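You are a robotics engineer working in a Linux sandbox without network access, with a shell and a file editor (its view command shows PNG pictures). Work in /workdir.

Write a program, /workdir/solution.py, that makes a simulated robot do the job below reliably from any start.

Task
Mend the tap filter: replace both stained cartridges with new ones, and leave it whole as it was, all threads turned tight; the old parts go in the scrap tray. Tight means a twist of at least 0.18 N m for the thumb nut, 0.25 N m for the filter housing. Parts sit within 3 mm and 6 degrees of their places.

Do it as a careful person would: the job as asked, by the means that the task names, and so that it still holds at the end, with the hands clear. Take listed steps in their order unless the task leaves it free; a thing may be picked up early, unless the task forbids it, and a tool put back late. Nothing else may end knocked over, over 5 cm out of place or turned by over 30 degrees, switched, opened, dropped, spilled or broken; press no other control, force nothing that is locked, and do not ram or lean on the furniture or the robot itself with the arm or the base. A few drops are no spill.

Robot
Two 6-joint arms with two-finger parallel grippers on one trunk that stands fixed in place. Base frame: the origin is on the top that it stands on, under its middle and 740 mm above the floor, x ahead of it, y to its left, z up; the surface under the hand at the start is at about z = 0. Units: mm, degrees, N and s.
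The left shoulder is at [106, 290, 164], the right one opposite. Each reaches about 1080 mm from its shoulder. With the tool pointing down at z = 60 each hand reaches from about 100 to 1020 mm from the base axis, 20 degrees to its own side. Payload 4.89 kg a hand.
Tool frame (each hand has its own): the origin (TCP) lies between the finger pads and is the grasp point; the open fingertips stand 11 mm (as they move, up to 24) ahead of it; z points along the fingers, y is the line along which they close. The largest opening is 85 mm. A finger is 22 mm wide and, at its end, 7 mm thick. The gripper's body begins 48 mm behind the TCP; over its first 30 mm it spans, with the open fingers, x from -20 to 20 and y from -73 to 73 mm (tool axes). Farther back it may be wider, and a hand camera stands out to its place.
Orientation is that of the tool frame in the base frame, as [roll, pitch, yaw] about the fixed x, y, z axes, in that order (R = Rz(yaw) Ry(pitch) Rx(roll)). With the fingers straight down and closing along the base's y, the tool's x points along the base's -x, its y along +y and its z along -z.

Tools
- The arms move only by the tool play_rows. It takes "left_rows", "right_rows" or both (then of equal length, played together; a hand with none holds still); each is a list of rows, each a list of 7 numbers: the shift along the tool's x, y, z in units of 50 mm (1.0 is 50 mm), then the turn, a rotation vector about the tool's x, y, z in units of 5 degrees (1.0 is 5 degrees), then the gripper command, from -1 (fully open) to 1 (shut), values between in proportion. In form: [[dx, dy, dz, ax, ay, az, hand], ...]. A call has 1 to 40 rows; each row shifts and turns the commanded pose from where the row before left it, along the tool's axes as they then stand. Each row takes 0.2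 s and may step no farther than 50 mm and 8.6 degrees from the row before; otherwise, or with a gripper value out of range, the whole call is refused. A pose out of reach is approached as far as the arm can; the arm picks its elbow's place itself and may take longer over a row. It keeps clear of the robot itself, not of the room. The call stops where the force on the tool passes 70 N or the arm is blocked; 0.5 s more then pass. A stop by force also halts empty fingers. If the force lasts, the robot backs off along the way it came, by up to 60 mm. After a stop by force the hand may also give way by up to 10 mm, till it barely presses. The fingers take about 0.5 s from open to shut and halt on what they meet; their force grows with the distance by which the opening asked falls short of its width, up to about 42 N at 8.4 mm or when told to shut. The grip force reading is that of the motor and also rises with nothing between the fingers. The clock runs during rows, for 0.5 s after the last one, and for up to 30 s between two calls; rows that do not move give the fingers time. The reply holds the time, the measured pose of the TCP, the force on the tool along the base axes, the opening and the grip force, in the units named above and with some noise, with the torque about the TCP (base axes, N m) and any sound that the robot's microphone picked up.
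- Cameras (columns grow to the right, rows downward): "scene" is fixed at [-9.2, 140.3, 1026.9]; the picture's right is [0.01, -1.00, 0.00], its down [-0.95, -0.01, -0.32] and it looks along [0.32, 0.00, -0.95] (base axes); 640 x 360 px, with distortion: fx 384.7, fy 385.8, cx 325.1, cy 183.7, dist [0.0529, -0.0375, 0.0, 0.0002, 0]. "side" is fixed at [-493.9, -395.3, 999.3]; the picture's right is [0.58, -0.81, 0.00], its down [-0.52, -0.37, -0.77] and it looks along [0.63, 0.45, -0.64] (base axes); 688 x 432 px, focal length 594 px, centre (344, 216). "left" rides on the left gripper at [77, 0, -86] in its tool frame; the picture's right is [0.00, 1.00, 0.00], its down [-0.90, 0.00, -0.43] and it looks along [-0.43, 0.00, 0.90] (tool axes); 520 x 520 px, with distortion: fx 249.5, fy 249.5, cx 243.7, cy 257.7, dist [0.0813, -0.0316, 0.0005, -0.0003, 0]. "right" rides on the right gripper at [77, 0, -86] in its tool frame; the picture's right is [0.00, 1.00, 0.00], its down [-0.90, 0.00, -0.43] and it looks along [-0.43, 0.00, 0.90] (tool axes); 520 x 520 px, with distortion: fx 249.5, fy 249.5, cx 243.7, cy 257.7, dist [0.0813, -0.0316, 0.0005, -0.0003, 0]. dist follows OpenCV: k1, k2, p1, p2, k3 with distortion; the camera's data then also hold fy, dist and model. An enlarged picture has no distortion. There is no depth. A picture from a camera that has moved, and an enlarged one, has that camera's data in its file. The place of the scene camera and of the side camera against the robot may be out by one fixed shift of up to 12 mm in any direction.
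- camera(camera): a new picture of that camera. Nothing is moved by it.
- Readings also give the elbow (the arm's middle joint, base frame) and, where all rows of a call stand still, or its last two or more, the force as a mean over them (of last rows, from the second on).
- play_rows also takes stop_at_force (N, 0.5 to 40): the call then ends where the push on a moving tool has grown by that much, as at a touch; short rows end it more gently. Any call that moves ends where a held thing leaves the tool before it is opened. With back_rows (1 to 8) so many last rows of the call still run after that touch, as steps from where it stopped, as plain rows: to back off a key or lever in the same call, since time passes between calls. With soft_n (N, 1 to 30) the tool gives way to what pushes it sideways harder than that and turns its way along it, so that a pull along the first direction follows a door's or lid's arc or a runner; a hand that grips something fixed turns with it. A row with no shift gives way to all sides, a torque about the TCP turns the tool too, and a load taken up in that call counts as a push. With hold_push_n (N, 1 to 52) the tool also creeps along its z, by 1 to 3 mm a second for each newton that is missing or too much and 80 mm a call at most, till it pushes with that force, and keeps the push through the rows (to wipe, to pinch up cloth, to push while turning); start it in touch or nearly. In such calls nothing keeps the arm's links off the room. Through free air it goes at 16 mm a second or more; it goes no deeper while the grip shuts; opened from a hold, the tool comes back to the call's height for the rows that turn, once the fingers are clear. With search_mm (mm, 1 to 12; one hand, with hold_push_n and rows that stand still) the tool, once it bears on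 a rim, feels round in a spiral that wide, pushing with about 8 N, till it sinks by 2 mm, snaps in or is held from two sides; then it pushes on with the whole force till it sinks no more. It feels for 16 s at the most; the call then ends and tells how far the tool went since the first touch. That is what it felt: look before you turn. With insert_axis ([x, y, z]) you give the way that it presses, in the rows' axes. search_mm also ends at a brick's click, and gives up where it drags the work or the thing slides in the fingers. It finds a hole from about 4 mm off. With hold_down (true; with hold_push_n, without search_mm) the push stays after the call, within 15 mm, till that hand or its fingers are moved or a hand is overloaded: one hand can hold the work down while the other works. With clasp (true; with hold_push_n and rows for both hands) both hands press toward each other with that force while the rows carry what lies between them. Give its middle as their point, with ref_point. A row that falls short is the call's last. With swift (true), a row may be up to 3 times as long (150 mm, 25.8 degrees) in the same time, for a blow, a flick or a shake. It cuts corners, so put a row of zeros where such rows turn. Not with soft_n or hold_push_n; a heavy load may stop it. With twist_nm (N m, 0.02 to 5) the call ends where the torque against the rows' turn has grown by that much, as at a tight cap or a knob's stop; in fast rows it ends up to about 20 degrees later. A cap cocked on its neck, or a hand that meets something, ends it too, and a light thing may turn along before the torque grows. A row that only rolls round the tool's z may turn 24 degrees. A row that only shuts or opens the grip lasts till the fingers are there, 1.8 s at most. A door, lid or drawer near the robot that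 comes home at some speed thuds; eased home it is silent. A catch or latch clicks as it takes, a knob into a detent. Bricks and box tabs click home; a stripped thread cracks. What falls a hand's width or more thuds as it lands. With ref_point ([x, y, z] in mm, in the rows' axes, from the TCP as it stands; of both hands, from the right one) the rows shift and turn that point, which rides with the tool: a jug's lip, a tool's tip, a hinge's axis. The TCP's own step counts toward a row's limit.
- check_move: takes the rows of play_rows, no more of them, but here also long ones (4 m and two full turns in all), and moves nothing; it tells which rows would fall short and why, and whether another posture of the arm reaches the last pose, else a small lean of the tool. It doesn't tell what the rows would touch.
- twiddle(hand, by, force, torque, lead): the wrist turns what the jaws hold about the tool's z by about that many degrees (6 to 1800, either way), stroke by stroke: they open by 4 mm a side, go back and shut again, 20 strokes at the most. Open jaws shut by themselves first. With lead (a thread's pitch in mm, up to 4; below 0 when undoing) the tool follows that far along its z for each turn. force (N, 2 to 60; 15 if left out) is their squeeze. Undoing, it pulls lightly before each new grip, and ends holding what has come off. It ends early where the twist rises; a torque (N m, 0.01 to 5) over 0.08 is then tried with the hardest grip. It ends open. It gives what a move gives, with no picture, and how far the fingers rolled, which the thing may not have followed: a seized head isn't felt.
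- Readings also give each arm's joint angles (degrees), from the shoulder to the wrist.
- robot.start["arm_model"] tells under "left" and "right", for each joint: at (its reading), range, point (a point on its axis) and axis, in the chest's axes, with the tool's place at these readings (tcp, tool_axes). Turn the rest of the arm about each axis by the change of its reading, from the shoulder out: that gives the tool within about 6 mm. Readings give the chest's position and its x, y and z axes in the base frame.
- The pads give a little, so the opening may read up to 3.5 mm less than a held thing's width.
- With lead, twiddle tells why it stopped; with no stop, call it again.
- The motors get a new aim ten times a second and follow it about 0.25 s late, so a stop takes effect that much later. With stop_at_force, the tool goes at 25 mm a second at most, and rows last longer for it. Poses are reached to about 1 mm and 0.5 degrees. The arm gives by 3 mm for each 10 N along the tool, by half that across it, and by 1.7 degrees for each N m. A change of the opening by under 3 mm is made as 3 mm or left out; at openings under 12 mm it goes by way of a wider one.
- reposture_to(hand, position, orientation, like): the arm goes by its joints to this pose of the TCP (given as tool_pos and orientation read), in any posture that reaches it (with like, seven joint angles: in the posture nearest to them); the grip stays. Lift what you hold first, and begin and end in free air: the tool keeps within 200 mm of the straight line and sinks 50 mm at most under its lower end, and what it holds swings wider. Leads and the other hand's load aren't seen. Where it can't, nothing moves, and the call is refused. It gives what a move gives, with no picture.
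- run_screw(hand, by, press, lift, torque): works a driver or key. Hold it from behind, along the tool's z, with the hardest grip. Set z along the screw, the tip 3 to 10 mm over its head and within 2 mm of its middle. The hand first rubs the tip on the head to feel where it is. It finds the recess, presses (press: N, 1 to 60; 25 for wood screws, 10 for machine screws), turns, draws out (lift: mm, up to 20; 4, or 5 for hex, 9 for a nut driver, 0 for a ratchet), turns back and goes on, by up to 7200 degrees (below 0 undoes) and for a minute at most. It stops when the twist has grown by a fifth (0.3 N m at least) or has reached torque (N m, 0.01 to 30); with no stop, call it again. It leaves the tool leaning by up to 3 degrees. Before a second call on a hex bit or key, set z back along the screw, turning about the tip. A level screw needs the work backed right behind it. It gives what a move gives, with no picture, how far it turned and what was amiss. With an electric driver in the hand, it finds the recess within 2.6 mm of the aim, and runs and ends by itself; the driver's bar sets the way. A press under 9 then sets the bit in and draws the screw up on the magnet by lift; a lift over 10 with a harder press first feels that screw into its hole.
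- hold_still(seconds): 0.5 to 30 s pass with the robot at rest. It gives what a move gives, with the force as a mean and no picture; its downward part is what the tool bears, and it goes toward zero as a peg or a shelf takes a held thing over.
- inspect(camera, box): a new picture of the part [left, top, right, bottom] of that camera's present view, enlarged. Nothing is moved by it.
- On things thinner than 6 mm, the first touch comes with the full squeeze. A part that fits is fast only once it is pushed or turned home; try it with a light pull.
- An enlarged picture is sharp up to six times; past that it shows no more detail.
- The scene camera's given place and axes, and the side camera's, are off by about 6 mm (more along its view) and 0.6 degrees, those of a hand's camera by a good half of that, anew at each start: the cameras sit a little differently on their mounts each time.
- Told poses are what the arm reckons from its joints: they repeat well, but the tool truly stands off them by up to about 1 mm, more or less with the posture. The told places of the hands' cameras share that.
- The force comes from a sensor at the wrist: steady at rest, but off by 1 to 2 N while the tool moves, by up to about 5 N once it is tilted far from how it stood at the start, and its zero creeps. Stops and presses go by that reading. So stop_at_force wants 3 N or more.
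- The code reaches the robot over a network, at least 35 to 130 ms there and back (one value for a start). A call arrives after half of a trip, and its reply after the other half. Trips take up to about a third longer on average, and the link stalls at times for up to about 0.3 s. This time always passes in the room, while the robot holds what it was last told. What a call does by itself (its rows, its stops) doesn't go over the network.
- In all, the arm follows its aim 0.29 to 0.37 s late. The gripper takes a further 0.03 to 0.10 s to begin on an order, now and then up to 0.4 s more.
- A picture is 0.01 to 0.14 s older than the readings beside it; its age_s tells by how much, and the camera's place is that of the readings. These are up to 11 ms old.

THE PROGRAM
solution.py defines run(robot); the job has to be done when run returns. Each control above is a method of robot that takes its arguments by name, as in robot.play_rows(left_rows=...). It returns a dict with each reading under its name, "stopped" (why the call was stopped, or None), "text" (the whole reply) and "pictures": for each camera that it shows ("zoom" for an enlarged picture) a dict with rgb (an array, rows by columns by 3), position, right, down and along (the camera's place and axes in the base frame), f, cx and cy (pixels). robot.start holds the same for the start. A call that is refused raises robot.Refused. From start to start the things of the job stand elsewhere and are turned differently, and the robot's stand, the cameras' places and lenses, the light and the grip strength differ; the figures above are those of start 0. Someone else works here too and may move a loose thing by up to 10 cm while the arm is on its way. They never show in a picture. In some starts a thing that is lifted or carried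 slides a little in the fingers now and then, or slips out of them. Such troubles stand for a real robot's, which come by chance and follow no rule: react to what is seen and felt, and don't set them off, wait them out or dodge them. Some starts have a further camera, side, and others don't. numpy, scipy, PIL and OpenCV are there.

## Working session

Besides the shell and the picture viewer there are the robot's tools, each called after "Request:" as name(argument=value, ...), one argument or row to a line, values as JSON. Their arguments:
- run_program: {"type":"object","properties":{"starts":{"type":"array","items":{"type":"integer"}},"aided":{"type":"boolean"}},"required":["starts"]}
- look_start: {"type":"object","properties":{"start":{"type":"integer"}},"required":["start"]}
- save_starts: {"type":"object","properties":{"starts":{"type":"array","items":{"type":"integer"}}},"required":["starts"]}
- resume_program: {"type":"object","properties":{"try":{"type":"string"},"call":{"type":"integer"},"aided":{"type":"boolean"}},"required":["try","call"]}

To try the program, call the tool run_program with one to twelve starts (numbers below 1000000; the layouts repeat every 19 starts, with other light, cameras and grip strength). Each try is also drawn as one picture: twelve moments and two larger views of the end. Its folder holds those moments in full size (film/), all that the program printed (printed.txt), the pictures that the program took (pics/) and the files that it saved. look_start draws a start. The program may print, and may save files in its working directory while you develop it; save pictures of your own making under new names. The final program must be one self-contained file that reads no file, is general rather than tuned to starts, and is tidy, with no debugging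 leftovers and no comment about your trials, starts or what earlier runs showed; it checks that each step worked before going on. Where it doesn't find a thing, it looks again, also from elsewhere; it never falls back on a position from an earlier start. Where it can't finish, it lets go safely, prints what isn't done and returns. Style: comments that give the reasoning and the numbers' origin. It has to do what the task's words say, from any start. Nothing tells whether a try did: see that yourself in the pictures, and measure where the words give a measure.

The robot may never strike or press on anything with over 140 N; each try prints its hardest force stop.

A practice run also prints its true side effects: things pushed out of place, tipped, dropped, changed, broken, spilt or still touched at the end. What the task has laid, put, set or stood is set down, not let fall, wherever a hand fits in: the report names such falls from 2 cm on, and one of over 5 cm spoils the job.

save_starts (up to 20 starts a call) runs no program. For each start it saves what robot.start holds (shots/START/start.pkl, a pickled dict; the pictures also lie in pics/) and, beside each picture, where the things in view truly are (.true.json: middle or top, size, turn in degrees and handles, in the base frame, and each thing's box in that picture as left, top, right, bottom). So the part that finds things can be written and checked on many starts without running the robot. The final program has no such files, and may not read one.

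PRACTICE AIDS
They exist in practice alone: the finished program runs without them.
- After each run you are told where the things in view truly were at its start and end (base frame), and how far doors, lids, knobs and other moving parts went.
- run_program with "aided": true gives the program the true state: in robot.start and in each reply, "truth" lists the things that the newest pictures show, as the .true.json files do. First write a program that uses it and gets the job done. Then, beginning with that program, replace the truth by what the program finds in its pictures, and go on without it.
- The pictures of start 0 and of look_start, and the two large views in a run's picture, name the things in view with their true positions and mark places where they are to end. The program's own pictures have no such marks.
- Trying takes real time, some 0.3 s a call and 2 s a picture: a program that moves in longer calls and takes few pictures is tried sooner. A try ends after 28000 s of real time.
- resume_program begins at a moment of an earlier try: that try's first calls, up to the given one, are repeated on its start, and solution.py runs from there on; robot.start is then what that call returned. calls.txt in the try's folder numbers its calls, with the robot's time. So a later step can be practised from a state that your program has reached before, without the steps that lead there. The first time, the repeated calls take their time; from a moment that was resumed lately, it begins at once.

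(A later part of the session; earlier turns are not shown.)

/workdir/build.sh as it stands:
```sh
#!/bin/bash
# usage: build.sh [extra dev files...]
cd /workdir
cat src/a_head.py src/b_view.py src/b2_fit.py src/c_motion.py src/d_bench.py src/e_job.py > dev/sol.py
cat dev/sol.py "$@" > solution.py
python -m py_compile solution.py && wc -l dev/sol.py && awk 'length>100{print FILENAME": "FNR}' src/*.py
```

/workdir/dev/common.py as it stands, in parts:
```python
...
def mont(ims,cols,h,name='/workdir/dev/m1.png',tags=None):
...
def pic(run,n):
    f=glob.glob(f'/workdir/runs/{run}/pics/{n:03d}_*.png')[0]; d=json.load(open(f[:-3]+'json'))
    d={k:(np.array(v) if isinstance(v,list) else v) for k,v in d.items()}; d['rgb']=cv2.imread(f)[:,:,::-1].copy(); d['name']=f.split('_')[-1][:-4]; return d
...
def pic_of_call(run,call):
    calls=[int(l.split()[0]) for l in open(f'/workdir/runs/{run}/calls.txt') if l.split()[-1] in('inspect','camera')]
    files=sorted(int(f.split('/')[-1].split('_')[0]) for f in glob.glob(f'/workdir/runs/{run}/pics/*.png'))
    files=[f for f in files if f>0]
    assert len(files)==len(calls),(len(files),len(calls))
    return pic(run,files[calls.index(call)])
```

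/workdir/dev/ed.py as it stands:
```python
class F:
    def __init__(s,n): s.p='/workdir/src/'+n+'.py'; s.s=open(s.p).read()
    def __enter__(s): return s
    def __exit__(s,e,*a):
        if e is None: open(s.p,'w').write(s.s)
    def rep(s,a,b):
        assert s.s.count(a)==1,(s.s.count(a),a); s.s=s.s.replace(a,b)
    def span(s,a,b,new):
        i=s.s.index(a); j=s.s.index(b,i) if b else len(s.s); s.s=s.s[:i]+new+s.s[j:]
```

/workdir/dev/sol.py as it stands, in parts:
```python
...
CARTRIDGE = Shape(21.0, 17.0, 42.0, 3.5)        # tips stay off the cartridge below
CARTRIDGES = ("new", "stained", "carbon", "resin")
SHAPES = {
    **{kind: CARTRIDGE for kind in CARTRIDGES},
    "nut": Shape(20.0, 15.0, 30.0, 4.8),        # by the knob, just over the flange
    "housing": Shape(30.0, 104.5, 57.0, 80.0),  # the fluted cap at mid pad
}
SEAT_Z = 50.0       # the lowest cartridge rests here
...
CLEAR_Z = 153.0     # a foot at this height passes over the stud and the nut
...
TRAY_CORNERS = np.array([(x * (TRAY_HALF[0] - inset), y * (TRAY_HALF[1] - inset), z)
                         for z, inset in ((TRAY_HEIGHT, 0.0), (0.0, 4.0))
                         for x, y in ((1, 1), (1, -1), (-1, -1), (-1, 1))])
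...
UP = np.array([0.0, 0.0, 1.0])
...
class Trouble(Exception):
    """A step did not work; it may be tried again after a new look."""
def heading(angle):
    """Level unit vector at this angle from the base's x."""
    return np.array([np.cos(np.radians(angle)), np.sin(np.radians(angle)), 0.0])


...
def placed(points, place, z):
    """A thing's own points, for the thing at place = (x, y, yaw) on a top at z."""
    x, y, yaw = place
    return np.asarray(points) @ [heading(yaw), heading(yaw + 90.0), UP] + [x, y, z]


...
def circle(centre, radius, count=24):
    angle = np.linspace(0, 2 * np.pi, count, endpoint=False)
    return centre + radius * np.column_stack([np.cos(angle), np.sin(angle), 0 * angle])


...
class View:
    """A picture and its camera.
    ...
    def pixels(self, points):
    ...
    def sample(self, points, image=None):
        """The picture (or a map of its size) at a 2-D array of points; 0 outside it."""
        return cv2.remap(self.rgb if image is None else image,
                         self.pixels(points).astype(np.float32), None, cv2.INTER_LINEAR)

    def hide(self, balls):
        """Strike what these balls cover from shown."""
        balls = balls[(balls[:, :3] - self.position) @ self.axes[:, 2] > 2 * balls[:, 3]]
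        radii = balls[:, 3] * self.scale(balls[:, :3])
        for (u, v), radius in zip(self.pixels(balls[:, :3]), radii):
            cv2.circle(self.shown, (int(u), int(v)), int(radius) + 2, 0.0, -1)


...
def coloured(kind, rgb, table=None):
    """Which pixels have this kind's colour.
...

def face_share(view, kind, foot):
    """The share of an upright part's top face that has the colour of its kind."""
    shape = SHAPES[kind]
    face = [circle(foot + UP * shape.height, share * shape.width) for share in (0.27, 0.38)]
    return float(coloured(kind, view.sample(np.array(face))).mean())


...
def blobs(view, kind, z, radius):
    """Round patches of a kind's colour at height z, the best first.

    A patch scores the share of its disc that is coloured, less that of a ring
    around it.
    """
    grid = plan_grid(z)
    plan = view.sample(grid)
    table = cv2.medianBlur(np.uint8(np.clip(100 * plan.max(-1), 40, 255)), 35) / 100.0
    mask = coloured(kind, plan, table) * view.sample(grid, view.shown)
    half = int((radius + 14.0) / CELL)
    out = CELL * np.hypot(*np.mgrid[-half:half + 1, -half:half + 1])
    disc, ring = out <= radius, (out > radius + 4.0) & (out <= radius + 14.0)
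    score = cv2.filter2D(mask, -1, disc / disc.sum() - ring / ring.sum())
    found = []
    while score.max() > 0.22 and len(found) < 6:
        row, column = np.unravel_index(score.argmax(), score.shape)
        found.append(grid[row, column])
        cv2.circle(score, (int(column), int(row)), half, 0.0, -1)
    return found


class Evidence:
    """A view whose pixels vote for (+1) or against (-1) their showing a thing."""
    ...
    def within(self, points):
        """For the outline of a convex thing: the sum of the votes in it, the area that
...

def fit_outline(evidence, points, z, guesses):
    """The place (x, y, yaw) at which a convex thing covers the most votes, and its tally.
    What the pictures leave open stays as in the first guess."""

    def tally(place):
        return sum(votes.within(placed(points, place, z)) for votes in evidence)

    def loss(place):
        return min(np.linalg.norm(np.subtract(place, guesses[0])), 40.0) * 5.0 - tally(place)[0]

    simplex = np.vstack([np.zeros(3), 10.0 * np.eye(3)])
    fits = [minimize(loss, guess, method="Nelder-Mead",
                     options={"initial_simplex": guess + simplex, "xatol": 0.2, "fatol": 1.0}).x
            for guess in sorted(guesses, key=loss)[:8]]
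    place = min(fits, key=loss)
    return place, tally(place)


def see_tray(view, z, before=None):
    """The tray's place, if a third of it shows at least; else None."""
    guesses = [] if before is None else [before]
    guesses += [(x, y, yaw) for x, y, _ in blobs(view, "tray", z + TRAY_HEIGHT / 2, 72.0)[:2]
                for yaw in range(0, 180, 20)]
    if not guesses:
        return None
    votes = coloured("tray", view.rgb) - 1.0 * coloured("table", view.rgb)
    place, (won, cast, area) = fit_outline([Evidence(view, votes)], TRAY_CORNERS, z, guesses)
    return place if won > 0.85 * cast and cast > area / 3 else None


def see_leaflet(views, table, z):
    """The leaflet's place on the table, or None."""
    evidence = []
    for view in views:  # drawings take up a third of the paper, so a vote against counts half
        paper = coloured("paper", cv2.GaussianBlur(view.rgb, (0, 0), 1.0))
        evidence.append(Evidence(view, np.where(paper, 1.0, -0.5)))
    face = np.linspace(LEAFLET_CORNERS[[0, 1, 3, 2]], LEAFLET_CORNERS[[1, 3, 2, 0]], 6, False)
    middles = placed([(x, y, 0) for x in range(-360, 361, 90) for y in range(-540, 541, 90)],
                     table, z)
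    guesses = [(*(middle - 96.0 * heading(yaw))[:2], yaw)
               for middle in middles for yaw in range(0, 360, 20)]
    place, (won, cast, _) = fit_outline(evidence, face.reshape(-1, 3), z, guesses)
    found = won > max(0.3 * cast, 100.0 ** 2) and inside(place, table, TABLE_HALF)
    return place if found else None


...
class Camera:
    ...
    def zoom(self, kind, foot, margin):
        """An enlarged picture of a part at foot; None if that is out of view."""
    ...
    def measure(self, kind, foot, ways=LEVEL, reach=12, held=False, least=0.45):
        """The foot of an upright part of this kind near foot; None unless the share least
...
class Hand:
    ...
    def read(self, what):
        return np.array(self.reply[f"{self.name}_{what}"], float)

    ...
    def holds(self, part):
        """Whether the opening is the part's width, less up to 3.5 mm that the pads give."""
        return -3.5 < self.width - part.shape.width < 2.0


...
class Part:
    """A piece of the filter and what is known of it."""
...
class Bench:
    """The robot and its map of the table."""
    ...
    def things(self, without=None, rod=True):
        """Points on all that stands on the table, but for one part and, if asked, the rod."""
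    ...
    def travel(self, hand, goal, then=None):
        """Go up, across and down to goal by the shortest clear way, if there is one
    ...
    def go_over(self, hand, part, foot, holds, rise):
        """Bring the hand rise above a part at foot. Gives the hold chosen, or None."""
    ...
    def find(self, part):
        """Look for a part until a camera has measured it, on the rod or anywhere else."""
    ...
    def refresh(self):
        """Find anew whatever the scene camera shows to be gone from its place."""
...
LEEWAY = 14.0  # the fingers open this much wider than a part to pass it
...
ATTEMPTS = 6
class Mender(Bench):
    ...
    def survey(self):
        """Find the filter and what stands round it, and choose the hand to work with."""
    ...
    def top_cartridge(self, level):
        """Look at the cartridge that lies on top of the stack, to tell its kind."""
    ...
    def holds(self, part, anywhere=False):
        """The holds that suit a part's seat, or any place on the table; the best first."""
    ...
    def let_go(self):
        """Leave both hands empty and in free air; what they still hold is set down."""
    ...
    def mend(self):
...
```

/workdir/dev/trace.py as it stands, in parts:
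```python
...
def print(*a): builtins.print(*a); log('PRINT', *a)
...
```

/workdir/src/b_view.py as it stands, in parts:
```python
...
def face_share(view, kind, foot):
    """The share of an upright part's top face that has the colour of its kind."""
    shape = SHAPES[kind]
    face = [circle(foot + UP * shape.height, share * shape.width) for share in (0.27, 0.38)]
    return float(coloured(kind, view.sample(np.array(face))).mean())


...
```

```bash
cd /workdir && python - <<'EOF'
import sys; sys.path.insert(0,'dev')
from ed import F
with F('e_job') as f:
    f.span("    def top_cartridge","    # Taking and putting down",'''    def top_cartridge(self, level):
        """Look at the cartridge that lies on top of the stack, to tell its kind."""
        hand, foot = self.worker, self.axis + UP * (SEAT_Z + level * CARTRIDGE.height)
        hand.opening = CARTRIDGE.width + LEEWAY
        some = Part("new", foot, foot)
        if not self.go_over(hand, some, foot, self.holds(some), self.z + CLEAR_Z - foot[2]):
            raise Trouble("the hand cannot get over it")
        for yaw in (hand.aim.yaw, hand.aim.yaw - 25.0, hand.aim.yaw + 25.0):
            if yaw == hand.aim.yaw or self.travel(hand, hand.aim._replace(yaw=yaw)):
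                view = hand.camera.zoom("new", foot, 10.0)
                kind = next((k for k in CARTRIDGES if face_share(view, k, foot) > 0.5), "new")
                if hand.camera.measure(kind, foot, reach=3) is not None:
                    return Part(kind, foot, foot)
        raise Trouble(f"cartridge {level + 1} cannot be made out")

''')
    f.span("    def persist(","    def mend(",'''    def insist(self, what, step):
        """Do step(again); after trouble, clear the hands and do it again."""
        for attempt in range(ATTEMPTS):
            try:
                if attempt:
                    self.let_go()
                return step(attempt > 0)
            except Trouble as trouble:
                print(f"Trouble with the {what}: {trouble}")
        raise Trouble(f"gave up on the {what}")

    def persist(self, step, part):
        """Do step(part), beginning it again from wherever the part is found after trouble."""

        def look_and_do(again):
            if again:
                part.lost = True
                self.find(part)
            self.refresh()
            step(part)

        self.insist(part, look_and_do)

''')
    f.rep("housing = self.survey()",'housing = self.insist("survey", lambda again: self.survey())')
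    f.rep("part = self.top_cartridge(level)",'part = self.insist("stack", lambda again: self.top_cartridge(level))')
    f.rep('''                    self.parts.append(Part("housing", foot, foot))
                    return camera, view, self.parts[-1]''','''                    self.parts = [Part("housing", foot, foot)]
                    return camera, view, self.parts[0]''')
with F('a_head') as f:
    f.rep('("new", "stained", "carbon", "resin")','("stained", "resin", "carbon", "new")')
EOF
./build.sh dev/trace.py; grep -h "fingers rolled" runs/015*/out.txt | cut -c1-60
```

```text
1545 dev/sol.py
  652.5    TEXT ['fingers rolled: 221.0', 'strokes: 4', 'sto
  759.4    TEXT ['fingers rolled: 221.0', 'strokes: 4', 'sto
  633.2    TEXT ['fingers rolled: 250.0', 'strokes: 4', 'sto
  730.1    TEXT ['fingers rolled: 205.0', 'strokes: 4', 'sto
  659.0    TEXT ['fingers rolled: 269.0', 'strokes: 4', 'sto
  768.8    TEXT ['fingers rolled: 197.0', 'strokes: 4', 'sto
```

Request:
run_program(
  starts=[19,22,6,23,34,20,21,24,26,27,28,29],
)

```text
start 19: the program ran to its end; ended at 1115 s after 1011 calls; force stops 0; side effects: none; picture: runs/016_start19/film.png
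truly, at the start (base frame, mm): bowl seal middle [219.0, 102.0, 31.0], turned -94.0 degrees; sediment cartridge middle [113.0, 87.0, 2.0], turned 104.0 degrees; carbon cartridge middle [219.0, 102.0, 69.0], turned -94.0 degrees; sediment cartridge middle [135.0, -195.0, 2.0], turned 90.0 degrees; resin cartridge middle [219.0, 102.0, 103.0], turned -94.0 degrees; thumb nut middle [219.0, 102.0, 119.0], turned -94.0 degrees; filter housing middle [219.0, 102.0, 86.0], turned -94.0 degrees; stained cartridge middle [219.0, 102.0, 52.0], turned -94.0 degrees; stained cartridge middle [219.0, 102.0, 86.0], turned -94.0 degrees; scrap top [314.0, -93.0, -3.0], turned 61.0 degrees; leaflet middle [567.0, 207.0, 126.0], turned -100.0 degrees; scrap tray middle [314.0, -93.0, 7.0], turned 61.0 degrees
truly, at the end (base frame, mm): bowl seal middle [219.0, 102.0, 31.0], turned -94.0 degrees; sediment cartridge middle [218.0, 102.0, 52.0], turned 134.0 degrees; carbon cartridge middle [220.0, 103.0, 69.0], turned -94.0 degrees; sediment cartridge middle [219.0, 103.0, 86.0], turned 91.0 degrees; resin cartridge middle [219.0, 103.0, 103.0], turned -94.0 degrees; thumb nut middle [219.0, 102.0, 119.0], turned -169.0 degrees; filter housing middle [519.0, -91.0, 22.0], turned -45.0 degrees; stained cartridge middle [330.0, -69.0, 6.0], turned -124.0 degrees; stained cartridge middle [299.0, -118.0, 6.0], turned 156.0 degrees; scrap top [314.0, -93.0, -3.0], turned 61.0 degrees
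Trouble with the nut: stopped in row 16 (right hand): the held thing left the tool; the commanded pose is now the measured one
The nut is tightened to 0.3 N m.
Trouble with the housing: stopped in row 6 (right hand): the held thing left the tool; the commanded pose is now the measured one
Trouble with the housing: the housing is nowhere to be seen
Trouble with the housing: the housing is nowhere to be seen
Trouble with the housing: the housing is nowhere to be seen
Trouble with the housing: the housing is nowhere to be seen
Trouble with the housing: the housing is nowhere to be seen
Stopped: gave up on the housing. Not done: tighten the housing; see the old cartridges lie in the tray.

start 22: the program ran to its end; ended at 762 s after 416 calls; force stops 0; side effects: none; picture: runs/016_start22/film.png
truly, at the start (base frame, mm): bowl seal middle [286.0, 161.0, 30.0], turned -120.0 degrees; sediment cartridge middle [127.0, 184.0, 0.0], turned 169.0 degrees; carbon cartridge middle [286.0, 161.0, 67.0], turned -120.0 degrees; sediment cartridge middle [150.0, 43.0, 0.0], turned 91.0 degrees; resin cartridge middle [286.0, 161.0, 101.0], turned -120.0 degrees; thumb nut middle [286.0, 161.0, 117.0], turned -120.0 degrees; filter housing middle [286.0, 161.0, 84.0], turned -120.0 degrees; stained cartridge middle [286.0, 161.0, 50.0], turned -120.0 degrees; stained cartridge middle [286.0, 161.0, 84.0], turned -120.0 degrees; scrap top [233.0, -140.0, -4.0], turned 2.0 degrees; leaflet middle [527.0, 144.0, 124.0], turned -136.0 degrees
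truly, at the end (base frame, mm): bowl seal middle [286.0, 161.0, 30.0], turned -120.0 degrees; sediment cartridge middle [286.0, 161.0, 84.0], turned 175.0 degrees; carbon cartridge middle [286.0, 161.0, 67.0], turned -101.0 degrees; sediment cartridge middle [286.0, 162.0, 50.0], turned 92.0 degrees; resin cartridge middle [286.0, 162.0, 101.0], turned -131.0 degrees; thumb nut middle [286.0, 161.0, 117.0], turned -37.0 degrees; filter housing middle [286.0, 161.0, 84.0], turned 61.0 degrees; stained cartridge middle [263.0, -139.0, 4.0], turned -160.0 degrees; stained cartridge middle [202.0, -140.0, 4.0], turned -120.0 degrees; scrap top [233.0, -140.0, -4.0], turned 2.0 degrees
Trouble with the new cartridge: it is not where it was last seen
The nut is tightened to 0.3 N m.
The housing is tightened to 0.4 N m.
The filter is mended, and the old cartridges lie in the tray.

start 6: the program ran to its end; ended at 771 s after 432 calls; force stops 0; side effects: none; picture: runs/016_start6/film.png
truly, at the start (base frame, mm): bowl seal middle [271.0, 163.0, 33.0], turned -105.0 degrees; sediment cartridge middle [188.0, -5.0, 4.0], turned -115.0 degrees; carbon cartridge middle [271.0, 163.0, 70.0], turned -105.0 degrees; sediment cartridge middle [418.0, 116.0, 4.0], turned 73.0 degrees; resin cartridge middle [271.0, 163.0, 104.0], turned -105.0 degrees; filter housing middle [271.0, 163.0, 87.0], turned -105.0 degrees; stained cartridge middle [271.0, 163.0, 54.0], turned -105.0 degrees; stained cartridge middle [271.0, 163.0, 87.0], turned -105.0 degrees; scrap top [137.0, -157.0, -1.0], turned 106.0 degrees; leaflet middle [586.0, 105.0, 128.0], turned -99.0 degrees
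truly, at the end (base frame, mm): bowl seal middle [271.0, 163.0, 33.0], turned -105.0 degrees; sediment cartridge middle [271.0, 163.0, 54.0], turned -114.0 degrees; carbon cartridge middle [271.0, 163.0, 71.0], turned -106.0 degrees; sediment cartridge middle [271.0, 162.0, 87.0], turned 73.0 degrees; resin cartridge middle [271.0, 163.0, 104.0], turned -104.0 degrees; filter housing middle [271.0, 163.0, 87.0], turned 50.0 degrees; stained cartridge middle [146.0, -185.0, 8.0], turned -144.0 degrees; stained cartridge middle [123.0, -111.0, 8.0], turned -155.0 degrees; scrap top [137.0, -157.0, -1.0], turned 106.0 degrees; leaflet middle [586.0, 105.0, 128.0], turned -99.0 degrees
The nut is tightened to 0.3 N m.
The housing is tightened to 0.4 N m.
The filter is mended, and the old cartridges lie in the tray.

start 23: the program ran to its end; ended at 801 s after 440 calls; force stops 0; side effects: none; picture: runs/016_start23/film.png
truly, at the start (base frame, mm): bowl seal middle [284.0, 240.0, 38.0], turned -82.0 degrees; sediment cartridge middle [165.0, 186.0, 8.0], turned 118.0 degrees; carbon cartridge middle [284.0, 240.0, 75.0], turned -82.0 degrees; sediment cartridge middle [284.0, 113.0, 8.0], turned -119.0 degrees; resin cartridge middle [284.0, 240.0, 109.0], turned -82.0 degrees; filter housing middle [284.0, 240.0, 92.0], turned -82.0 degrees; stained cartridge middle [284.0, 240.0, 58.0], turned -82.0 degrees; stained cartridge middle [284.0, 240.0, 92.0], turned -82.0 degrees; scrap top [177.0, -51.0, 4.0], turned -142.0 degrees; leaflet middle [505.0, 363.0, 132.0], turned -91.0 degrees
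truly, at the end (base frame, mm): bowl seal middle [284.0, 240.0, 38.0], turned -82.0 degrees; sediment cartridge middle [284.0, 241.0, 92.0], turned 119.0 degrees; carbon cartridge middle [283.0, 240.0, 75.0], turned -82.0 degrees; sediment cartridge middle [284.0, 240.0, 58.0], turned -118.0 degrees; resin cartridge middle [283.0, 241.0, 109.0], turned -112.0 degrees; filter housing middle [284.0, 240.0, 92.0], turned 65.0 degrees; stained cartridge middle [201.0, -33.0, 12.0], turned -52.0 degrees; stained cartridge middle [153.0, -68.0, 12.0], turned -82.0 degrees; scrap top [177.0, -51.0, 4.0], turned -142.0 degrees
Trouble with the nut: it sits askew in the fingers
The nut is tightened to 0.3 N m.
Trouble with the housing: it is not where it was last seen
The housing is tightened to 0.4 N m.
The filter is mended, and the old cartridges lie in the tray.

start 34: the program ran to its end; ended at 735 s after 410 calls; force stops 0; side effects: none; picture: runs/016_start34/film.png
truly, at the start (base frame, mm): bowl seal middle [295.0, 204.0, 35.0], turned -81.0 degrees; sediment cartridge middle [86.0, 11.0, 5.0], turned 165.0 degrees; carbon cartridge middle [295.0, 204.0, 72.0], turned -81.0 degrees; sediment cartridge middle [384.0, 70.0, 5.0], turned 65.0 degrees; resin cartridge middle [295.0, 204.0, 106.0], turned -81.0 degrees; filter housing middle [295.0, 204.0, 89.0], turned -81.0 degrees; stained cartridge middle [295.0, 204.0, 55.0], turned -81.0 degrees; stained cartridge middle [295.0, 204.0, 89.0], turned -81.0 degrees; scrap top [445.0, -59.0, 1.0], turned -48.0 degrees; scrap tray middle [445.0, -59.0, 11.0], turned -48.0 degrees; leaflet middle [553.0, 331.0, 130.0], turned -94.0 degrees
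truly, at the end (base frame, mm): bowl seal middle [295.0, 204.0, 35.0], turned -81.0 degrees; sediment cartridge middle [295.0, 204.0, 89.0], turned 165.0 degrees; carbon cartridge middle [296.0, 204.0, 72.0], turned -81.0 degrees; sediment cartridge middle [296.0, 204.0, 55.0], turned 85.0 degrees; resin cartridge middle [295.0, 203.0, 106.0], turned -90.0 degrees; filter housing middle [295.0, 204.0, 89.0], turned 108.0 degrees; stained cartridge middle [427.0, -37.0, 9.0], turned -121.0 degrees; stained cartridge middle [463.0, -78.0, 9.0], turned -121.0 degrees; scrap top [445.0, -59.0, 1.0], turned -48.0 degrees; scrap tray middle [445.0, -59.0, 11.0], turned -48.0 degrees
The nut is tightened to 0.3 N m.
The housing is tightened to 0.4 N m.
The filter is mended, and the old cartridges lie in the tray.

start 20: the program ran to its end; ended at 1097 s after 891 calls; force stops 0; side effects: none; picture: runs/016_start20/film.png
truly, at the start (base frame, mm): bowl seal middle [314.0, 100.0, 34.0], turned -98.0 degrees; sediment cartridge middle [111.0, -89.0, 4.0], turned 46.0 degrees; carbon cartridge middle [314.0, 100.0, 71.0], turned -98.0 degrees; sediment cartridge middle [219.0, 170.0, 4.0], turned 42.0 degrees; resin cartridge middle [314.0, 100.0, 105.0], turned -98.0 degrees; filter housing middle [314.0, 100.0, 88.0], turned -98.0 degrees; stained cartridge middle [314.0, 100.0, 54.0], turned -98.0 degrees; stained cartridge middle [314.0, 100.0, 88.0], turned -98.0 degrees; scrap top [292.0, -127.0, 0.0], turned -95.0 degrees; leaflet middle [594.0, -5.0, 129.0], turned -108.0 degrees; scrap tray middle [292.0, -127.0, 10.0], turned -95.0 degrees
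truly, at the end (base frame, mm): bowl seal middle [314.0, 100.0, 34.0], turned -98.0 degrees; sediment cartridge middle [314.0, 101.0, 54.0], turned 47.0 degrees; carbon cartridge middle [314.0, 100.0, 71.0], turned -103.0 degrees; sediment cartridge middle [313.0, 100.0, 88.0], turned 42.0 degrees; resin cartridge middle [313.0, 100.0, 105.0], turned -106.0 degrees; thumb nut middle [314.0, 100.0, 121.0], turned 94.0 degrees; filter housing middle [329.0, -385.0, 24.0], turned 145.0 degrees; stained cartridge middle [296.0, -98.0, 8.0], turned -138.0 degrees; stained cartridge middle [291.0, -155.0, 8.0], turned -159.0 degrees; scrap top [292.0, -127.0, 0.0], turned -95.0 degrees; leaflet middle [594.0, -5.0, 129.0], turned -108.0 degrees
The nut is tightened to 0.3 N m.
Trouble with the housing: it is not where it was last seen
Trouble with the housing: the housing is nowhere to be seen
Trouble with the housing: the housing is nowhere to be seen
Trouble with the housing: the housing is nowhere to be seen
Trouble with the housing: the housing is nowhere to be seen
Trouble with the housing: the housing is nowhere to be seen
Stopped: gave up on the housing. Not done: tighten the housing; see the old cartridges lie in the tray.

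start 21: the program ran to its end; ended at 34 s after 36 calls; force stops 0; side effects: none; picture: runs/016_start21/film.png
truly, at the start (base frame, mm): bowl seal middle [226.0, 141.0, 32.0], turned -78.0 degrees; sediment cartridge middle [134.0, 105.0, 2.0], turned -165.0 degrees; carbon cartridge middle [226.0, 141.0, 69.0], turned -78.0 degrees; sediment cartridge middle [180.0, -20.0, 2.0], turned 147.0 degrees; resin cartridge middle [226.0, 141.0, 103.0], turned -78.0 degrees; filter housing middle [226.0, 141.0, 86.0], turned -78.0 degrees; stained cartridge middle [226.0, 141.0, 52.0], turned -78.0 degrees; stained cartridge middle [226.0, 141.0, 86.0], turned -78.0 degrees; scrap top [326.0, -154.0, -2.0], turned -88.0 degrees; leaflet middle [545.0, 83.0, 126.0], turned -83.0 degrees
truly, at the end (base frame, mm): bowl seal middle [226.0, 141.0, 32.0], turned -78.0 degrees; sediment cartridge middle [134.0, 105.0, 2.0], turned -165.0 degrees; carbon cartridge middle [226.0, 141.0, 69.0], turned -78.0 degrees; sediment cartridge middle [180.0, -20.0, 2.0], turned 147.0 degrees; resin cartridge middle [226.0, 141.0, 103.0], turned -78.0 degrees; filter housing middle [226.0, 141.0, 86.0], turned -78.0 degrees; stained cartridge middle [226.0, 141.0, 52.0], turned -78.0 degrees; stained cartridge middle [226.0, 141.0, 86.0], turned -78.0 degrees; scrap top [326.0, -154.0, -2.0], turned -88.0 degrees; leaflet middle [545.0, 83.0, 126.0], turned -83.0 degrees
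Trouble with the survey: the left hand cannot get out of the way
Trouble with the survey: the left hand cannot get out of the way
Trouble with the survey: the left hand cannot get out of the way
Trouble with the survey: the left hand cannot get out of the way
Trouble with the survey: the left hand cannot get out of the way
Trouble with the survey: the left hand cannot get out of the way
Stopped: gave up on the survey. Not done: open the filter; take the stained cartridges out; stack the cartridges; tighten the nut; tighten the housing; see the old cartridges lie in the tray.

start 24: the program ran to its end; ended at 752 s after 411 calls; force stops 0; side effects: none; picture: runs/016_start24/film.png
truly, at the start (base frame, mm): bowl seal middle [274.0, 110.0, 36.0], turned -101.0 degrees; sediment cartridge middle [117.0, 17.0, 7.0], turned -140.0 degrees; carbon cartridge middle [274.0, 110.0, 74.0], turned -101.0 degrees; sediment cartridge middle [148.0, 115.0, 7.0], turned -77.0 degrees; resin cartridge middle [274.0, 110.0, 108.0], turned -101.0 degrees; filter housing middle [274.0, 110.0, 90.0], turned -101.0 degrees; stained cartridge middle [274.0, 110.0, 57.0], turned -101.0 degrees; stained cartridge middle [274.0, 110.0, 91.0], turned -101.0 degrees; scrap top [207.0, -137.0, 2.0], turned -91.0 degrees; leaflet middle [530.0, -52.0, 131.0], turned -89.0 degrees
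truly, at the end (base frame, mm): bowl seal middle [274.0, 110.0, 36.0], turned -101.0 degrees; sediment cartridge middle [274.0, 110.0, 57.0], turned -140.0 degrees; carbon cartridge middle [275.0, 109.0, 74.0], turned -110.0 degrees; sediment cartridge middle [274.0, 110.0, 91.0], turned -76.0 degrees; resin cartridge middle [274.0, 109.0, 108.0], turned -112.0 degrees; filter housing middle [274.0, 110.0, 90.0], turned 69.0 degrees; stained cartridge middle [208.0, -107.0, 11.0], turned -122.0 degrees; stained cartridge middle [207.0, -165.0, 11.0], turned -172.0 degrees; scrap top [207.0, -137.0, 2.0], turned -91.0 degrees; leaflet middle [530.0, -52.0, 131.0], turned -89.0 degrees
The nut is tightened to 0.3 N m.
The housing is tightened to 0.4 N m.
The filter is mended, and the old cartridges lie in the tray.

start 26: the program ran to its end; ended at 758 s after 420 calls; force stops 0; side effects: none; picture: runs/016_start26/film.png
truly, at the start (base frame, mm): bowl seal middle [321.0, 85.0, 36.0], turned -99.0 degrees; sediment cartridge middle [91.0, 59.0, 7.0], turned 8.0 degrees; carbon cartridge middle [321.0, 85.0, 74.0], turned -99.0 degrees; sediment cartridge middle [212.0, 162.0, 7.0], turned -87.0 degrees; resin cartridge middle [321.0, 85.0, 108.0], turned -99.0 degrees; filter housing middle [321.0, 85.0, 90.0], turned -99.0 degrees; stained cartridge middle [321.0, 85.0, 57.0], turned -99.0 degrees; stained cartridge middle [321.0, 85.0, 91.0], turned -99.0 degrees; scrap top [343.0, -107.0, 2.0], turned -77.0 degrees; leaflet middle [645.0, 116.0, 131.0], turned -115.0 degrees; scrap tray middle [343.0, -107.0, 12.0], turned -77.0 degrees
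truly, at the end (base frame, mm): bowl seal middle [321.0, 85.0, 36.0], turned -99.0 degrees; sediment cartridge middle [322.0, 86.0, 57.0], turned 8.0 degrees; carbon cartridge middle [321.0, 85.0, 74.0], turned -100.0 degrees; sediment cartridge middle [322.0, 85.0, 91.0], turned -88.0 degrees; resin cartridge middle [321.0, 86.0, 108.0], turned -99.0 degrees; filter housing middle [321.0, 85.0, 90.0], turned 71.0 degrees; stained cartridge middle [337.0, -81.0, 11.0], turned -129.0 degrees; stained cartridge middle [348.0, -136.0, 11.0], turned -129.0 degrees; scrap top [343.0, -107.0, 2.0], turned -77.0 degrees; leaflet middle [645.0, 116.0, 131.0], turned -115.0 degrees; scrap tray middle [343.0, -107.0, 12.0], turned -77.0 degrees
The nut is tightened to 0.3 N m.
The housing is tightened to 0.4 N m.
The filter is mended, and the old cartridges lie in the tray.

start 27: the program ran to its end; ended at 742 s after 419 calls; force stops 0; side effects: none; picture: runs/016_start27/film.png
truly, at the start (base frame, mm): bowl seal middle [317.0, 44.0, 30.0], turned -97.0 degrees; sediment cartridge middle [96.0, -82.0, 1.0], turned 88.0 degrees; carbon cartridge middle [317.0, 44.0, 67.0], turned -97.0 degrees; sediment cartridge middle [258.0, -125.0, 1.0], turned 163.0 degrees; resin cartridge middle [317.0, 44.0, 101.0], turned -97.0 degrees; filter housing middle [317.0, 44.0, 84.0], turned -97.0 degrees; stained cartridge middle [317.0, 44.0, 51.0], turned -97.0 degrees; stained cartridge middle [317.0, 44.0, 84.0], turned -97.0 degrees; scrap top [374.0, -234.0, -4.0], turned -123.0 degrees; leaflet middle [640.0, 143.0, 125.0], turned -107.0 degrees; scrap tray middle [374.0, -234.0, 6.0], turned -123.0 degrees
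truly, at the end (base frame, mm): bowl seal middle [317.0, 44.0, 30.0], turned -97.0 degrees; sediment cartridge middle [316.0, 44.0, 84.0], turned 88.0 degrees; carbon cartridge middle [317.0, 44.0, 68.0], turned -98.0 degrees; sediment cartridge middle [317.0, 44.0, 51.0], turned 163.0 degrees; resin cartridge middle [316.0, 44.0, 101.0], turned -107.0 degrees; filter housing middle [317.0, 44.0, 84.0], turned 93.0 degrees; stained cartridge middle [391.0, -210.0, 5.0], turned -127.0 degrees; stained cartridge middle [356.0, -258.0, 5.0], turned 163.0 degrees; scrap top [374.0, -234.0, -4.0], turned -123.0 degrees; leaflet middle [640.0, 143.0, 125.0], turned -107.0 degrees; scrap tray middle [374.0, -234.0, 6.0], turned -123.0 degrees
Trouble with the new cartridge: it is not where it was last seen
The nut is tightened to 0.3 N m.
The housing is tightened to 0.4 N m.
The filter is mended, and the old cartridges lie in the tray.

start 28: the program ran to its end; ended at 785 s after 445 calls; force stops 0; side effects: none; picture: runs/016_start28/film.png
truly, at the start (base frame, mm): bowl seal middle [350.0, 158.0, 29.0], turned -90.0 degrees; sediment cartridge middle [176.0, -105.0, 0.0], turned 156.0 degrees; carbon cartridge middle [350.0, 158.0, 67.0], turned -90.0 degrees; sediment cartridge middle [216.0, 116.0, 0.0], turned -136.0 degrees; resin cartridge middle [350.0, 158.0, 101.0], turned -90.0 degrees; thumb nut middle [350.0, 158.0, 117.0], turned -90.0 degrees; filter housing middle [350.0, 158.0, 84.0], turned -90.0 degrees; stained cartridge middle [350.0, 158.0, 50.0], turned -90.0 degrees; stained cartridge middle [350.0, 158.0, 84.0], turned -90.0 degrees; scrap top [396.0, -63.0, -5.0], turned 153.0 degrees; leaflet middle [671.0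, 219.0, 124.0], turned -83.0 degrees; scrap tray middle [396.0, -63.0, 5.0], turned 153.0 degrees
truly, at the end (base frame, mm): bowl seal middle [350.0, 158.0, 29.0], turned -90.0 degrees; sediment cartridge middle [349.0, 158.0, 50.0], turned 167.0 degrees; carbon cartridge middle [350.0, 158.0, 67.0], turned -90.0 degrees; sediment cartridge middle [350.0, 158.0, 84.0], turned -136.0 degrees; resin cartridge middle [350.0, 159.0, 101.0], turned -89.0 degrees; thumb nut middle [350.0, 158.0, 117.0], turned 114.0 degrees; filter housing middle [350.0, 158.0, 84.0], turned 100.0 degrees; stained cartridge middle [422.0, -76.0, 4.0], turned -120.0 degrees; stained cartridge middle [365.0, -49.0, 4.0], turned -99.0 degrees; scrap top [396.0, -63.0, -5.0], turned 153.0 degrees; leaflet middle [671.0, 219.0, 124.0], turned -83.0 degrees; scrap tray middle [396.0, -63.0, 5.0], turned 153.0 degrees
The nut is tightened to 0.3 N m.
Trouble with the housing: it is not between the fingers
The housing is tightened to 0.4 N m.
The filter is mended, and the old cartridges lie in the tray.

start 29: the program ran to its end; ended at 756 s after 424 calls; force stops 0; side effects: none; picture: runs/016_start29/film.png
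truly, at the start (base frame, mm): bowl seal middle [243.0, 116.0, 29.0], turned -77.0 degrees; sediment cartridge middle [158.0, 6.0, -1.0], turned 83.0 degrees; carbon cartridge middle [243.0, 116.0, 66.0], turned -77.0 degrees; sediment cartridge middle [100.0, 123.0, -1.0], turned -102.0 degrees; resin cartridge middle [243.0, 116.0, 100.0], turned -77.0 degrees; filter housing middle [243.0, 116.0, 83.0], turned -77.0 degrees; stained cartridge middle [243.0, 116.0, 49.0], turned -77.0 degrees; stained cartridge middle [243.0, 116.0, 83.0], turned -77.0 degrees; scrap top [324.0, -90.0, -5.0], turned -84.0 degrees; leaflet middle [541.0, 272.0, 123.0], turned -85.0 degrees; scrap tray middle [324.0, -90.0, 5.0], turned -84.0 degrees
truly, at the end (base frame, mm): bowl seal middle [243.0, 116.0, 29.0], turned -77.0 degrees; sediment cartridge middle [243.0, 117.0, 49.0], turned 83.0 degrees; carbon cartridge middle [243.0, 116.0, 66.0], turned -76.0 degrees; sediment cartridge middle [243.0, 116.0, 83.0], turned -101.0 degrees; resin cartridge middle [243.0, 116.0, 100.0], turned -77.0 degrees; filter housing middle [243.0, 116.0, 83.0], turned 90.0 degrees; stained cartridge middle [323.0, -63.0, 3.0], turned -76.0 degrees; stained cartridge middle [324.0, -120.0, 3.0], turned -147.0 degrees; scrap top [324.0, -90.0, -5.0], turned -84.0 degrees; leaflet middle [541.0, 272.0, 123.0], turned -85.0 degrees; scrap tray middle [324.0, -90.0, 5.0], turned -84.0 degrees
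The nut is tightened to 0.3 N m.
The housing is tightened to 0.4 N m.
The filter is mended, and the old cartridges lie in the tray.
```

```bash
cd /workdir && head -8 runs/016_start21/out.txt | cut -c1-260; grep -c . runs/016_start21/out.txt; grep -n -B9 -A3 "not where it was" runs/016_start20/out.txt | cut -c1-190; grep -n -A6 "set_aside" runs/016_start20/out.txt | head -7| cut -c1-190;  grep -n -B8 "PRINT Trouble with the \(housing\|nut\): stopped" runs/016_start19/out.txt | cut -c1-170
```

```text
    0.0  leaflet [451.  63.   7.]
    0.0  travel  left ([597.9 531.1 400. ] y180 t0) -> False  
    0.0  travel  left ([510.3 679.9 400. ] y225 t0) -> False  
    0.0  travel  left ([465.7 528.6 400. ] y214 t0) -> False  
    0.0  travel  left ([480.  419.9 400. ] y199 t0) -> False  
    0.0  travel  left ([427.7 787.6 400. ] y240 t0) -> False  
    0.0  travel  left ([465.7 311.2 400. ] y184 t0) -> False  
    0.0  travel  left ([562.3 285.3 400. ] y180 t0) -> False  
194
166-  620.9    TEXT ['fingers rolled: 198.0', 'strokes: 4', 'stopped: the twist at the wrist rose to the torque asked for']
167-  620.9    STOP twiddle the twist at the wrist rose to the torque asked for
168-  620.9    PRINT The nut is tightened to 0.3 N m.
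169-  624.1   measure right nut [313.4 100.4 114.1] -> [313.5 100.9 114.1] d=[0.1 0.5 0. ] q=0.81 face=1.00 ways=2 held=False call=366 
170-  624.1  tray [ 290.4 -123.8   85.7]
171-  624.1  fit  housing
172-  624.1   take  right housing [hold0]
173-  630.5    travel  right ([ 411.6 -299.8  155.3] y260 t0) -> True  
174-  630.5    measure right housing [ 411.6 -299.8   -3.9] -> None d=[14.4 12.2  0. ] q=0.24 face=0.00 ways=2 held=False call=371 
175:  630.5  PRINT Trouble with the housing: it is not where it was last seen
176-  630.5  let_go 
177-  634.2   feel right ([ 411.6 -299.8  194.1] y260 t0) 20.00 -> False  [ 411.4 -299.9  194.7]
178-  635.4  find  housing
27:  107.9   set_aside  right
28-  114.7    travel  right ([ 410.2 -299.4  125.8] y336 t0) -> True  
29-  120.6    feel right ([ 410.2 -299.4   89.8] y336 t0) 4.00 10.00 -> True  [ 410.3 -299.8   96.3]
30-  124.0    measure right housing [ 410.2 -299.4   -3.9] -> [ 411.6 -299.8   -3.9] d=[ 1.4 -0.4  0. ] q=0.77 face=1.00 ways=2 held=False call=84 
31-  124.0  tray [ 292.7 -122.2   85.1]
32-  124.0  remove  nut
33-  124.0   take  right nut [hold0]
40-  125.2    measure right nut [218.6 101.6 110.7] -> [218.7 101.6 110.7] d=[ 0.1 -0.   0. ] q=0.68 face=1.00 ways=2 held=False call=92 
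41-  129.6    feel right ([218.6 101.6 138.9] y354 t0) 5.00 -> False  [219.4 101.8 139.5]
42-  130.9    unscrew  right nut
43-  130.9     roll_range  right -> [73.86,403.86]  
44-  215.5     feel right ([218.6 101.6 152.1] y404 t0) 7.00 6.00 -> False  [219.  101.8 152.3]
45-  217.1    feel right ([218.6 101.6 173.9] y404 t0) 12.00 -> False  [218.6 101.4 174.4]
46-  217.1   set_aside  right
47-  220.8     STOP play_rows stopped in row 16 (right hand): the held thing left the tool; the commanded pose is now the measured one
48:  220.8  PRINT Trouble with the nut: stopped in row 16 (right hand): the held thing left the tool; the commanded pose is now the measured one
--
262-  616.3  fit  housing
263-  616.3   take  right housing [hold0]
264-  622.1    travel  right ([ 482.6 -138.4  151.9] y148 t0) -> True  
265-  622.1    measure right housing [ 482.6 -138.4   -7.3] -> [ 481.9 -138.1   -7.3] d=[-0.7  0.3  0. ] q=0.96 face=1.00 ways=2 held=False call=431 
266-  627.9    feel right ([ 481.9 -138.1   92.4] y148 t0) 5.00 -> False  [ 482.2 -138.8   92.5]
267-  627.9    measure right housing [ 481.9 -138.1   -7.3] -> [ 481.7 -137.9   -7.3] d=[-0.1  0.2  0. ] q=0.82 face=1.00 ways=2 held=True call=435 
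268-  632.7   lower_on_rod  right housing
269-  634.7     STOP play_rows stopped in row 6 (right hand): the held thing left the tool; the commanded pose is now the measured one
270:  634.7  PRINT Trouble with the housing: stopped in row 6 (right hand): the held thing left the tool; the commanded pose is now the measured one
```

```bash
cd /workdir/dev && cat > t18.py <<'EOF'
from sol import *
from common import *
import re
r='016_start20'
L=open(f'../runs/{r}/out.txt').read().split('\n'); i=[k for k,l in enumerate(L) if 'not where it was' in l][0]
c=int(L[i-1].split('call=')[1])
calls=[int(l.split()[0]) for l in open(f'../runs/{r}/calls.txt') if l.split()[-1] in('inspect','camera')]
k=calls.index(c); P=calls[k-1:k+3]
ims=[pic_of_call(r,p)['rgb'] for p in P]+[pic('016_start21',n)['rgb'] for n in (1,2)]
mont(ims,3,520,tags=P+[21,21])
EOF
python t18.py
```

```text
(no output)
```

View /workdir/dev/m1.png

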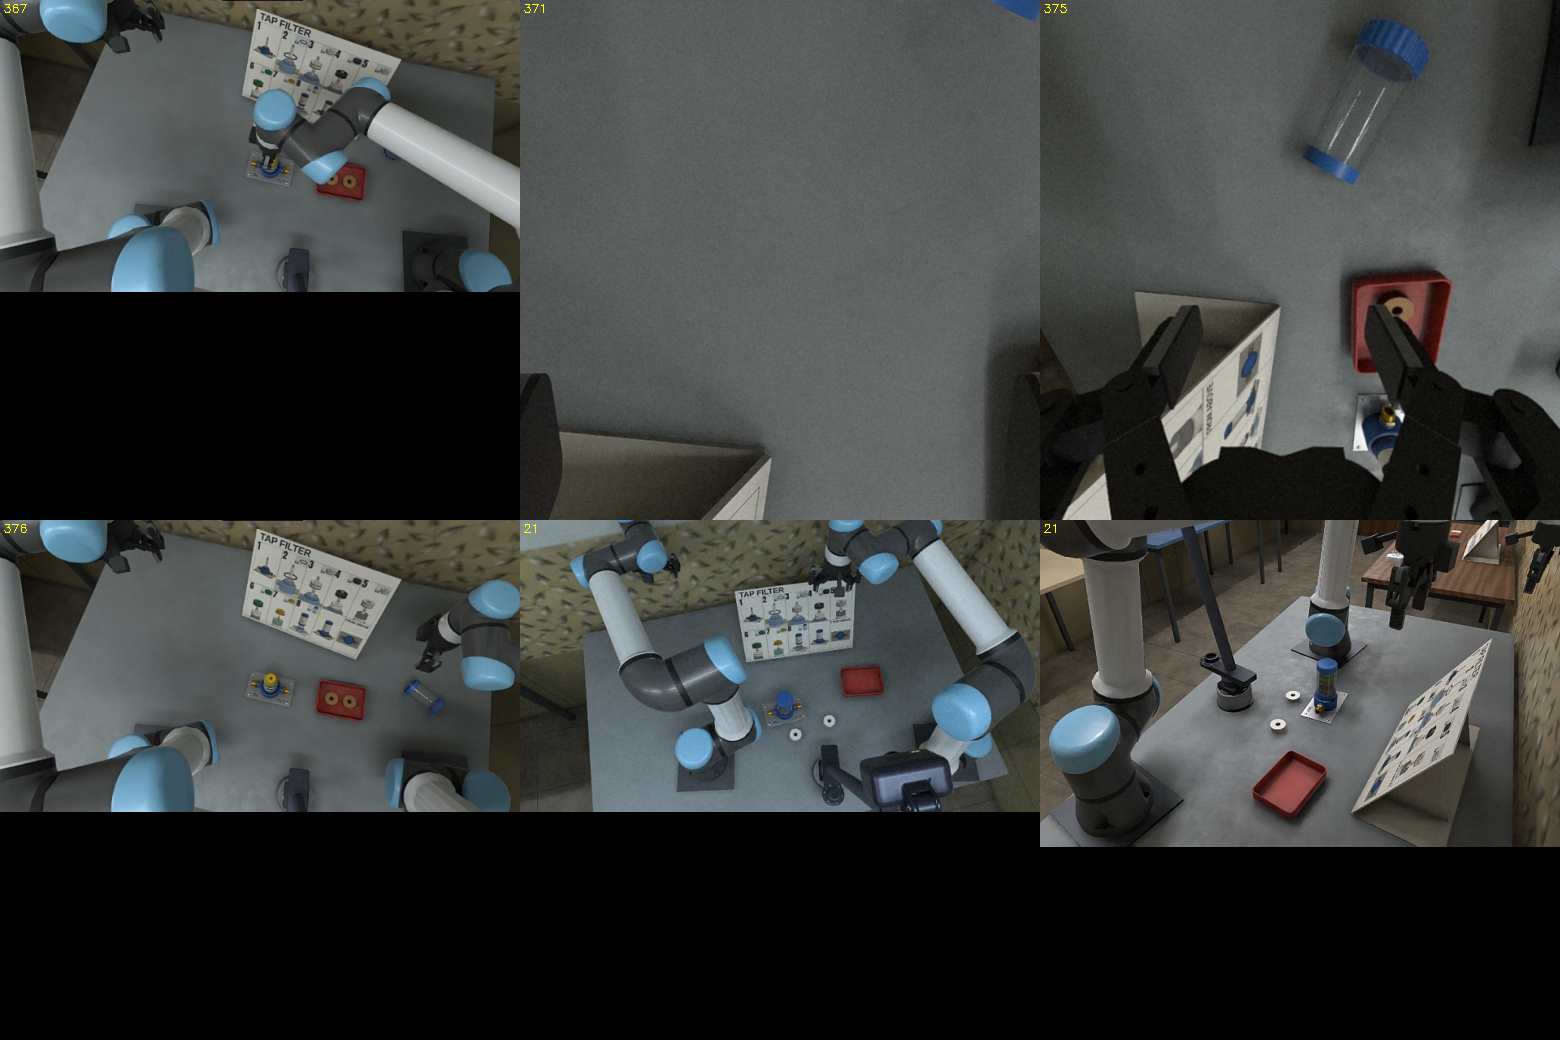

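```bash
cd /workdir && python - <<'EOF'
import sys; sys.path.insert(0,'dev')
from ed import F
with F('b_view') as f:
    f.rep('''def fit_outline(evidence, points, z, guesses):
    """The place (x, y, yaw) at which a convex thing covers the most votes, and its tally.
    What the pictures leave open stays as in the first guess."""

    def tally(place):
        return sum(votes.within(placed(points, place, z)) for votes in evidence)
''','''def fit_outline(evidence, pieces, z, guesses):
    """The place (x, y, yaw) at which a thing of convex pieces covers the most votes, and
    its tally. What the pictures leave open stays as in the first guess."""

    def tally(place):
        return sum(votes.within(placed(piece, place, z)) for votes in evidence for piece in pieces)
''')
    f.rep("[Evidence(view, votes)], TRAY_CORNERS, z","[Evidence(view, votes)], [TRAY_CORNERS], z")
    f.rep("evidence, face.reshape(-1, 3), z","evidence, [face.reshape(-1, 3)], z")
    f.rep('''    table = cv2.medianBlur(np.uint8(np.clip(100 * plan.max(-1), 40, 255)), 35) / 100.0
    mask = coloured(kind, plan, table) * view.sample(grid, view.shown)
''','''    mask = coloured(kind, plan, background(plan, 35)) * view.sample(grid, view.shown)
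''')
    f.rep('''def face_share(''','''def background(rgb, pixels):
    """The brightness that prevails within a square of so many pixels round each."""
    return cv2.medianBlur(np.uint8(np.clip(100 * rgb.max(-1), 40, 255)), pixels) / 100.0


def face_share(''')
    f.rep('''def see_leaflet(''','''def see_lying(view, kind, z):
    """The place of a part that lies on its side, with its top toward the yaw; or None."""
    shape = SHAPES[kind]
    # The coloured stretches of its wall: the housing's ring and cap, or all of it.
    bands = np.array([(0.0, 12.0), (83.0, 104.5)] if kind == "housing" else [(0.0, shape.height)])
    bands -= shape.height / 2
    pieces = [np.vstack([circle(UP * end, shape.radius) for end in band])[:, ::-1] for band in bands]
    guesses = [(*(patch - bands[-1].mean() * heading(yaw))[:2], yaw)
               for patch in blobs(view, kind, z + shape.radius, 0.8 * shape.radius)[:2]
               for yaw in range(0, 360, 20)]
    if not guesses:
        return None
    own = coloured(kind, view.rgb, background(view.rgb, 121))
    evidence = Evidence(view, np.where(own, 1.0, -0.6))  # the hole shows what is behind
    place, (won, _, area) = fit_outline([evidence], pieces, z + shape.radius, guesses)
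    # A larger outline gains on a larger thing of that colour, but loses on the part.
    larger = sum(evidence.within(placed(1.6 * piece - 0.6 * piece.mean(0), place, z + shape.radius))
                 for piece in pieces)
    return place if won > max(0.45 * area, larger[0] + 0.4 * area) else None


def see_leaflet(''')
EOF
./build.sh dev/trace.py; cd dev; cat > t22.py <<'EOF'
from sol import *
from common import *
np.set_printoptions(precision=1,suppress=True,linewidth=200)
ims=[]
for r,c0,ax,lf in (('016_start20',375,(314,100,-4),(503,25,-18)),('016_start19',440,(219,102,-7),(472,224,-10))):
    F=pickle.load(open(f'../runs/{r}/fits.pkl','rb'))
    calls=[int(l.split()[0]) for l in open(f'../runs/{r}/calls.txt') if l.split()[-1]=='camera']
    res=[]
    for c in [c for c in calls if c>=c0][:22]:
        p=pic_of_call(r,c)
        near=min(F,key=lambda f:np.linalg.norm(f['position']-p['position']))
        v=View(p,np.zeros(6),near['grey'])
        b=Bench.__new__(Bench); b.axis=np.array(ax,float); b.parts=[]; b.plate=b.tray=None; b.leaflet=lf; k=b.things(); v.hide(np.c_[k,np.full(len(k),3.)])
        x=see_lying(v,'housing',ax[2]); res.append(f"{p['name'][:2]}{x}")
        if x is not None and len(ims)<12 and len(res)<9:
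            im=p['rgb'].copy(); U=[]
            for e in (0,12,83,104.5):
                for u in v.pixels(placed(circle(UP*(e-52.25),30)[:,::-1],x,ax[2]+30)): cv2.circle(im,tuple(np.int_(u)),0,(255,0,0),-1); U.append(u)
            lo=np.maximum(np.int_(np.min(U,0))-12,0); hi=np.int_(np.max(U,0))+12; ims.append(im[lo[1]:hi[1],lo[0]:hi[0]])
    print(' '.join(res))
mont(ims,6,260)
EOF
python t22.py
```

```text
1570 dev/sol.py
src/b_view.py: 190
riNone sc[ 334.8 -387.8   52.1] siNone riNone riNone riNone riNone ri[ 334.  -384.1   53.1] ri[ 328.3 -380.4   54.8] riNone riNone riNone riNone riNone riNone ri[ 327.1 -379.9   53.2] ri[ 332.6 -380.8   53. ] ri[ 329.4 -384.5   51.4] sc[ 334.8 -387.6   52.1] siNone riNone leNone
riNone sc[515.4 -93.1  47.7] siNone riNone ri[516.1 -89.4  47.1] riNone ri[521.2 -92.  224.7] ri[515.9 -98.  227.4] ri[515.6 -88.4  47.4] ri[509.6 -89.7 229.4] riNone riNone riNone riNone riNone riNone riNone sc[515.  -94.3 227.4] siNone ri[517.5 -96.5  46.3] leNone ri[517.5 -96.6  45.9]
```

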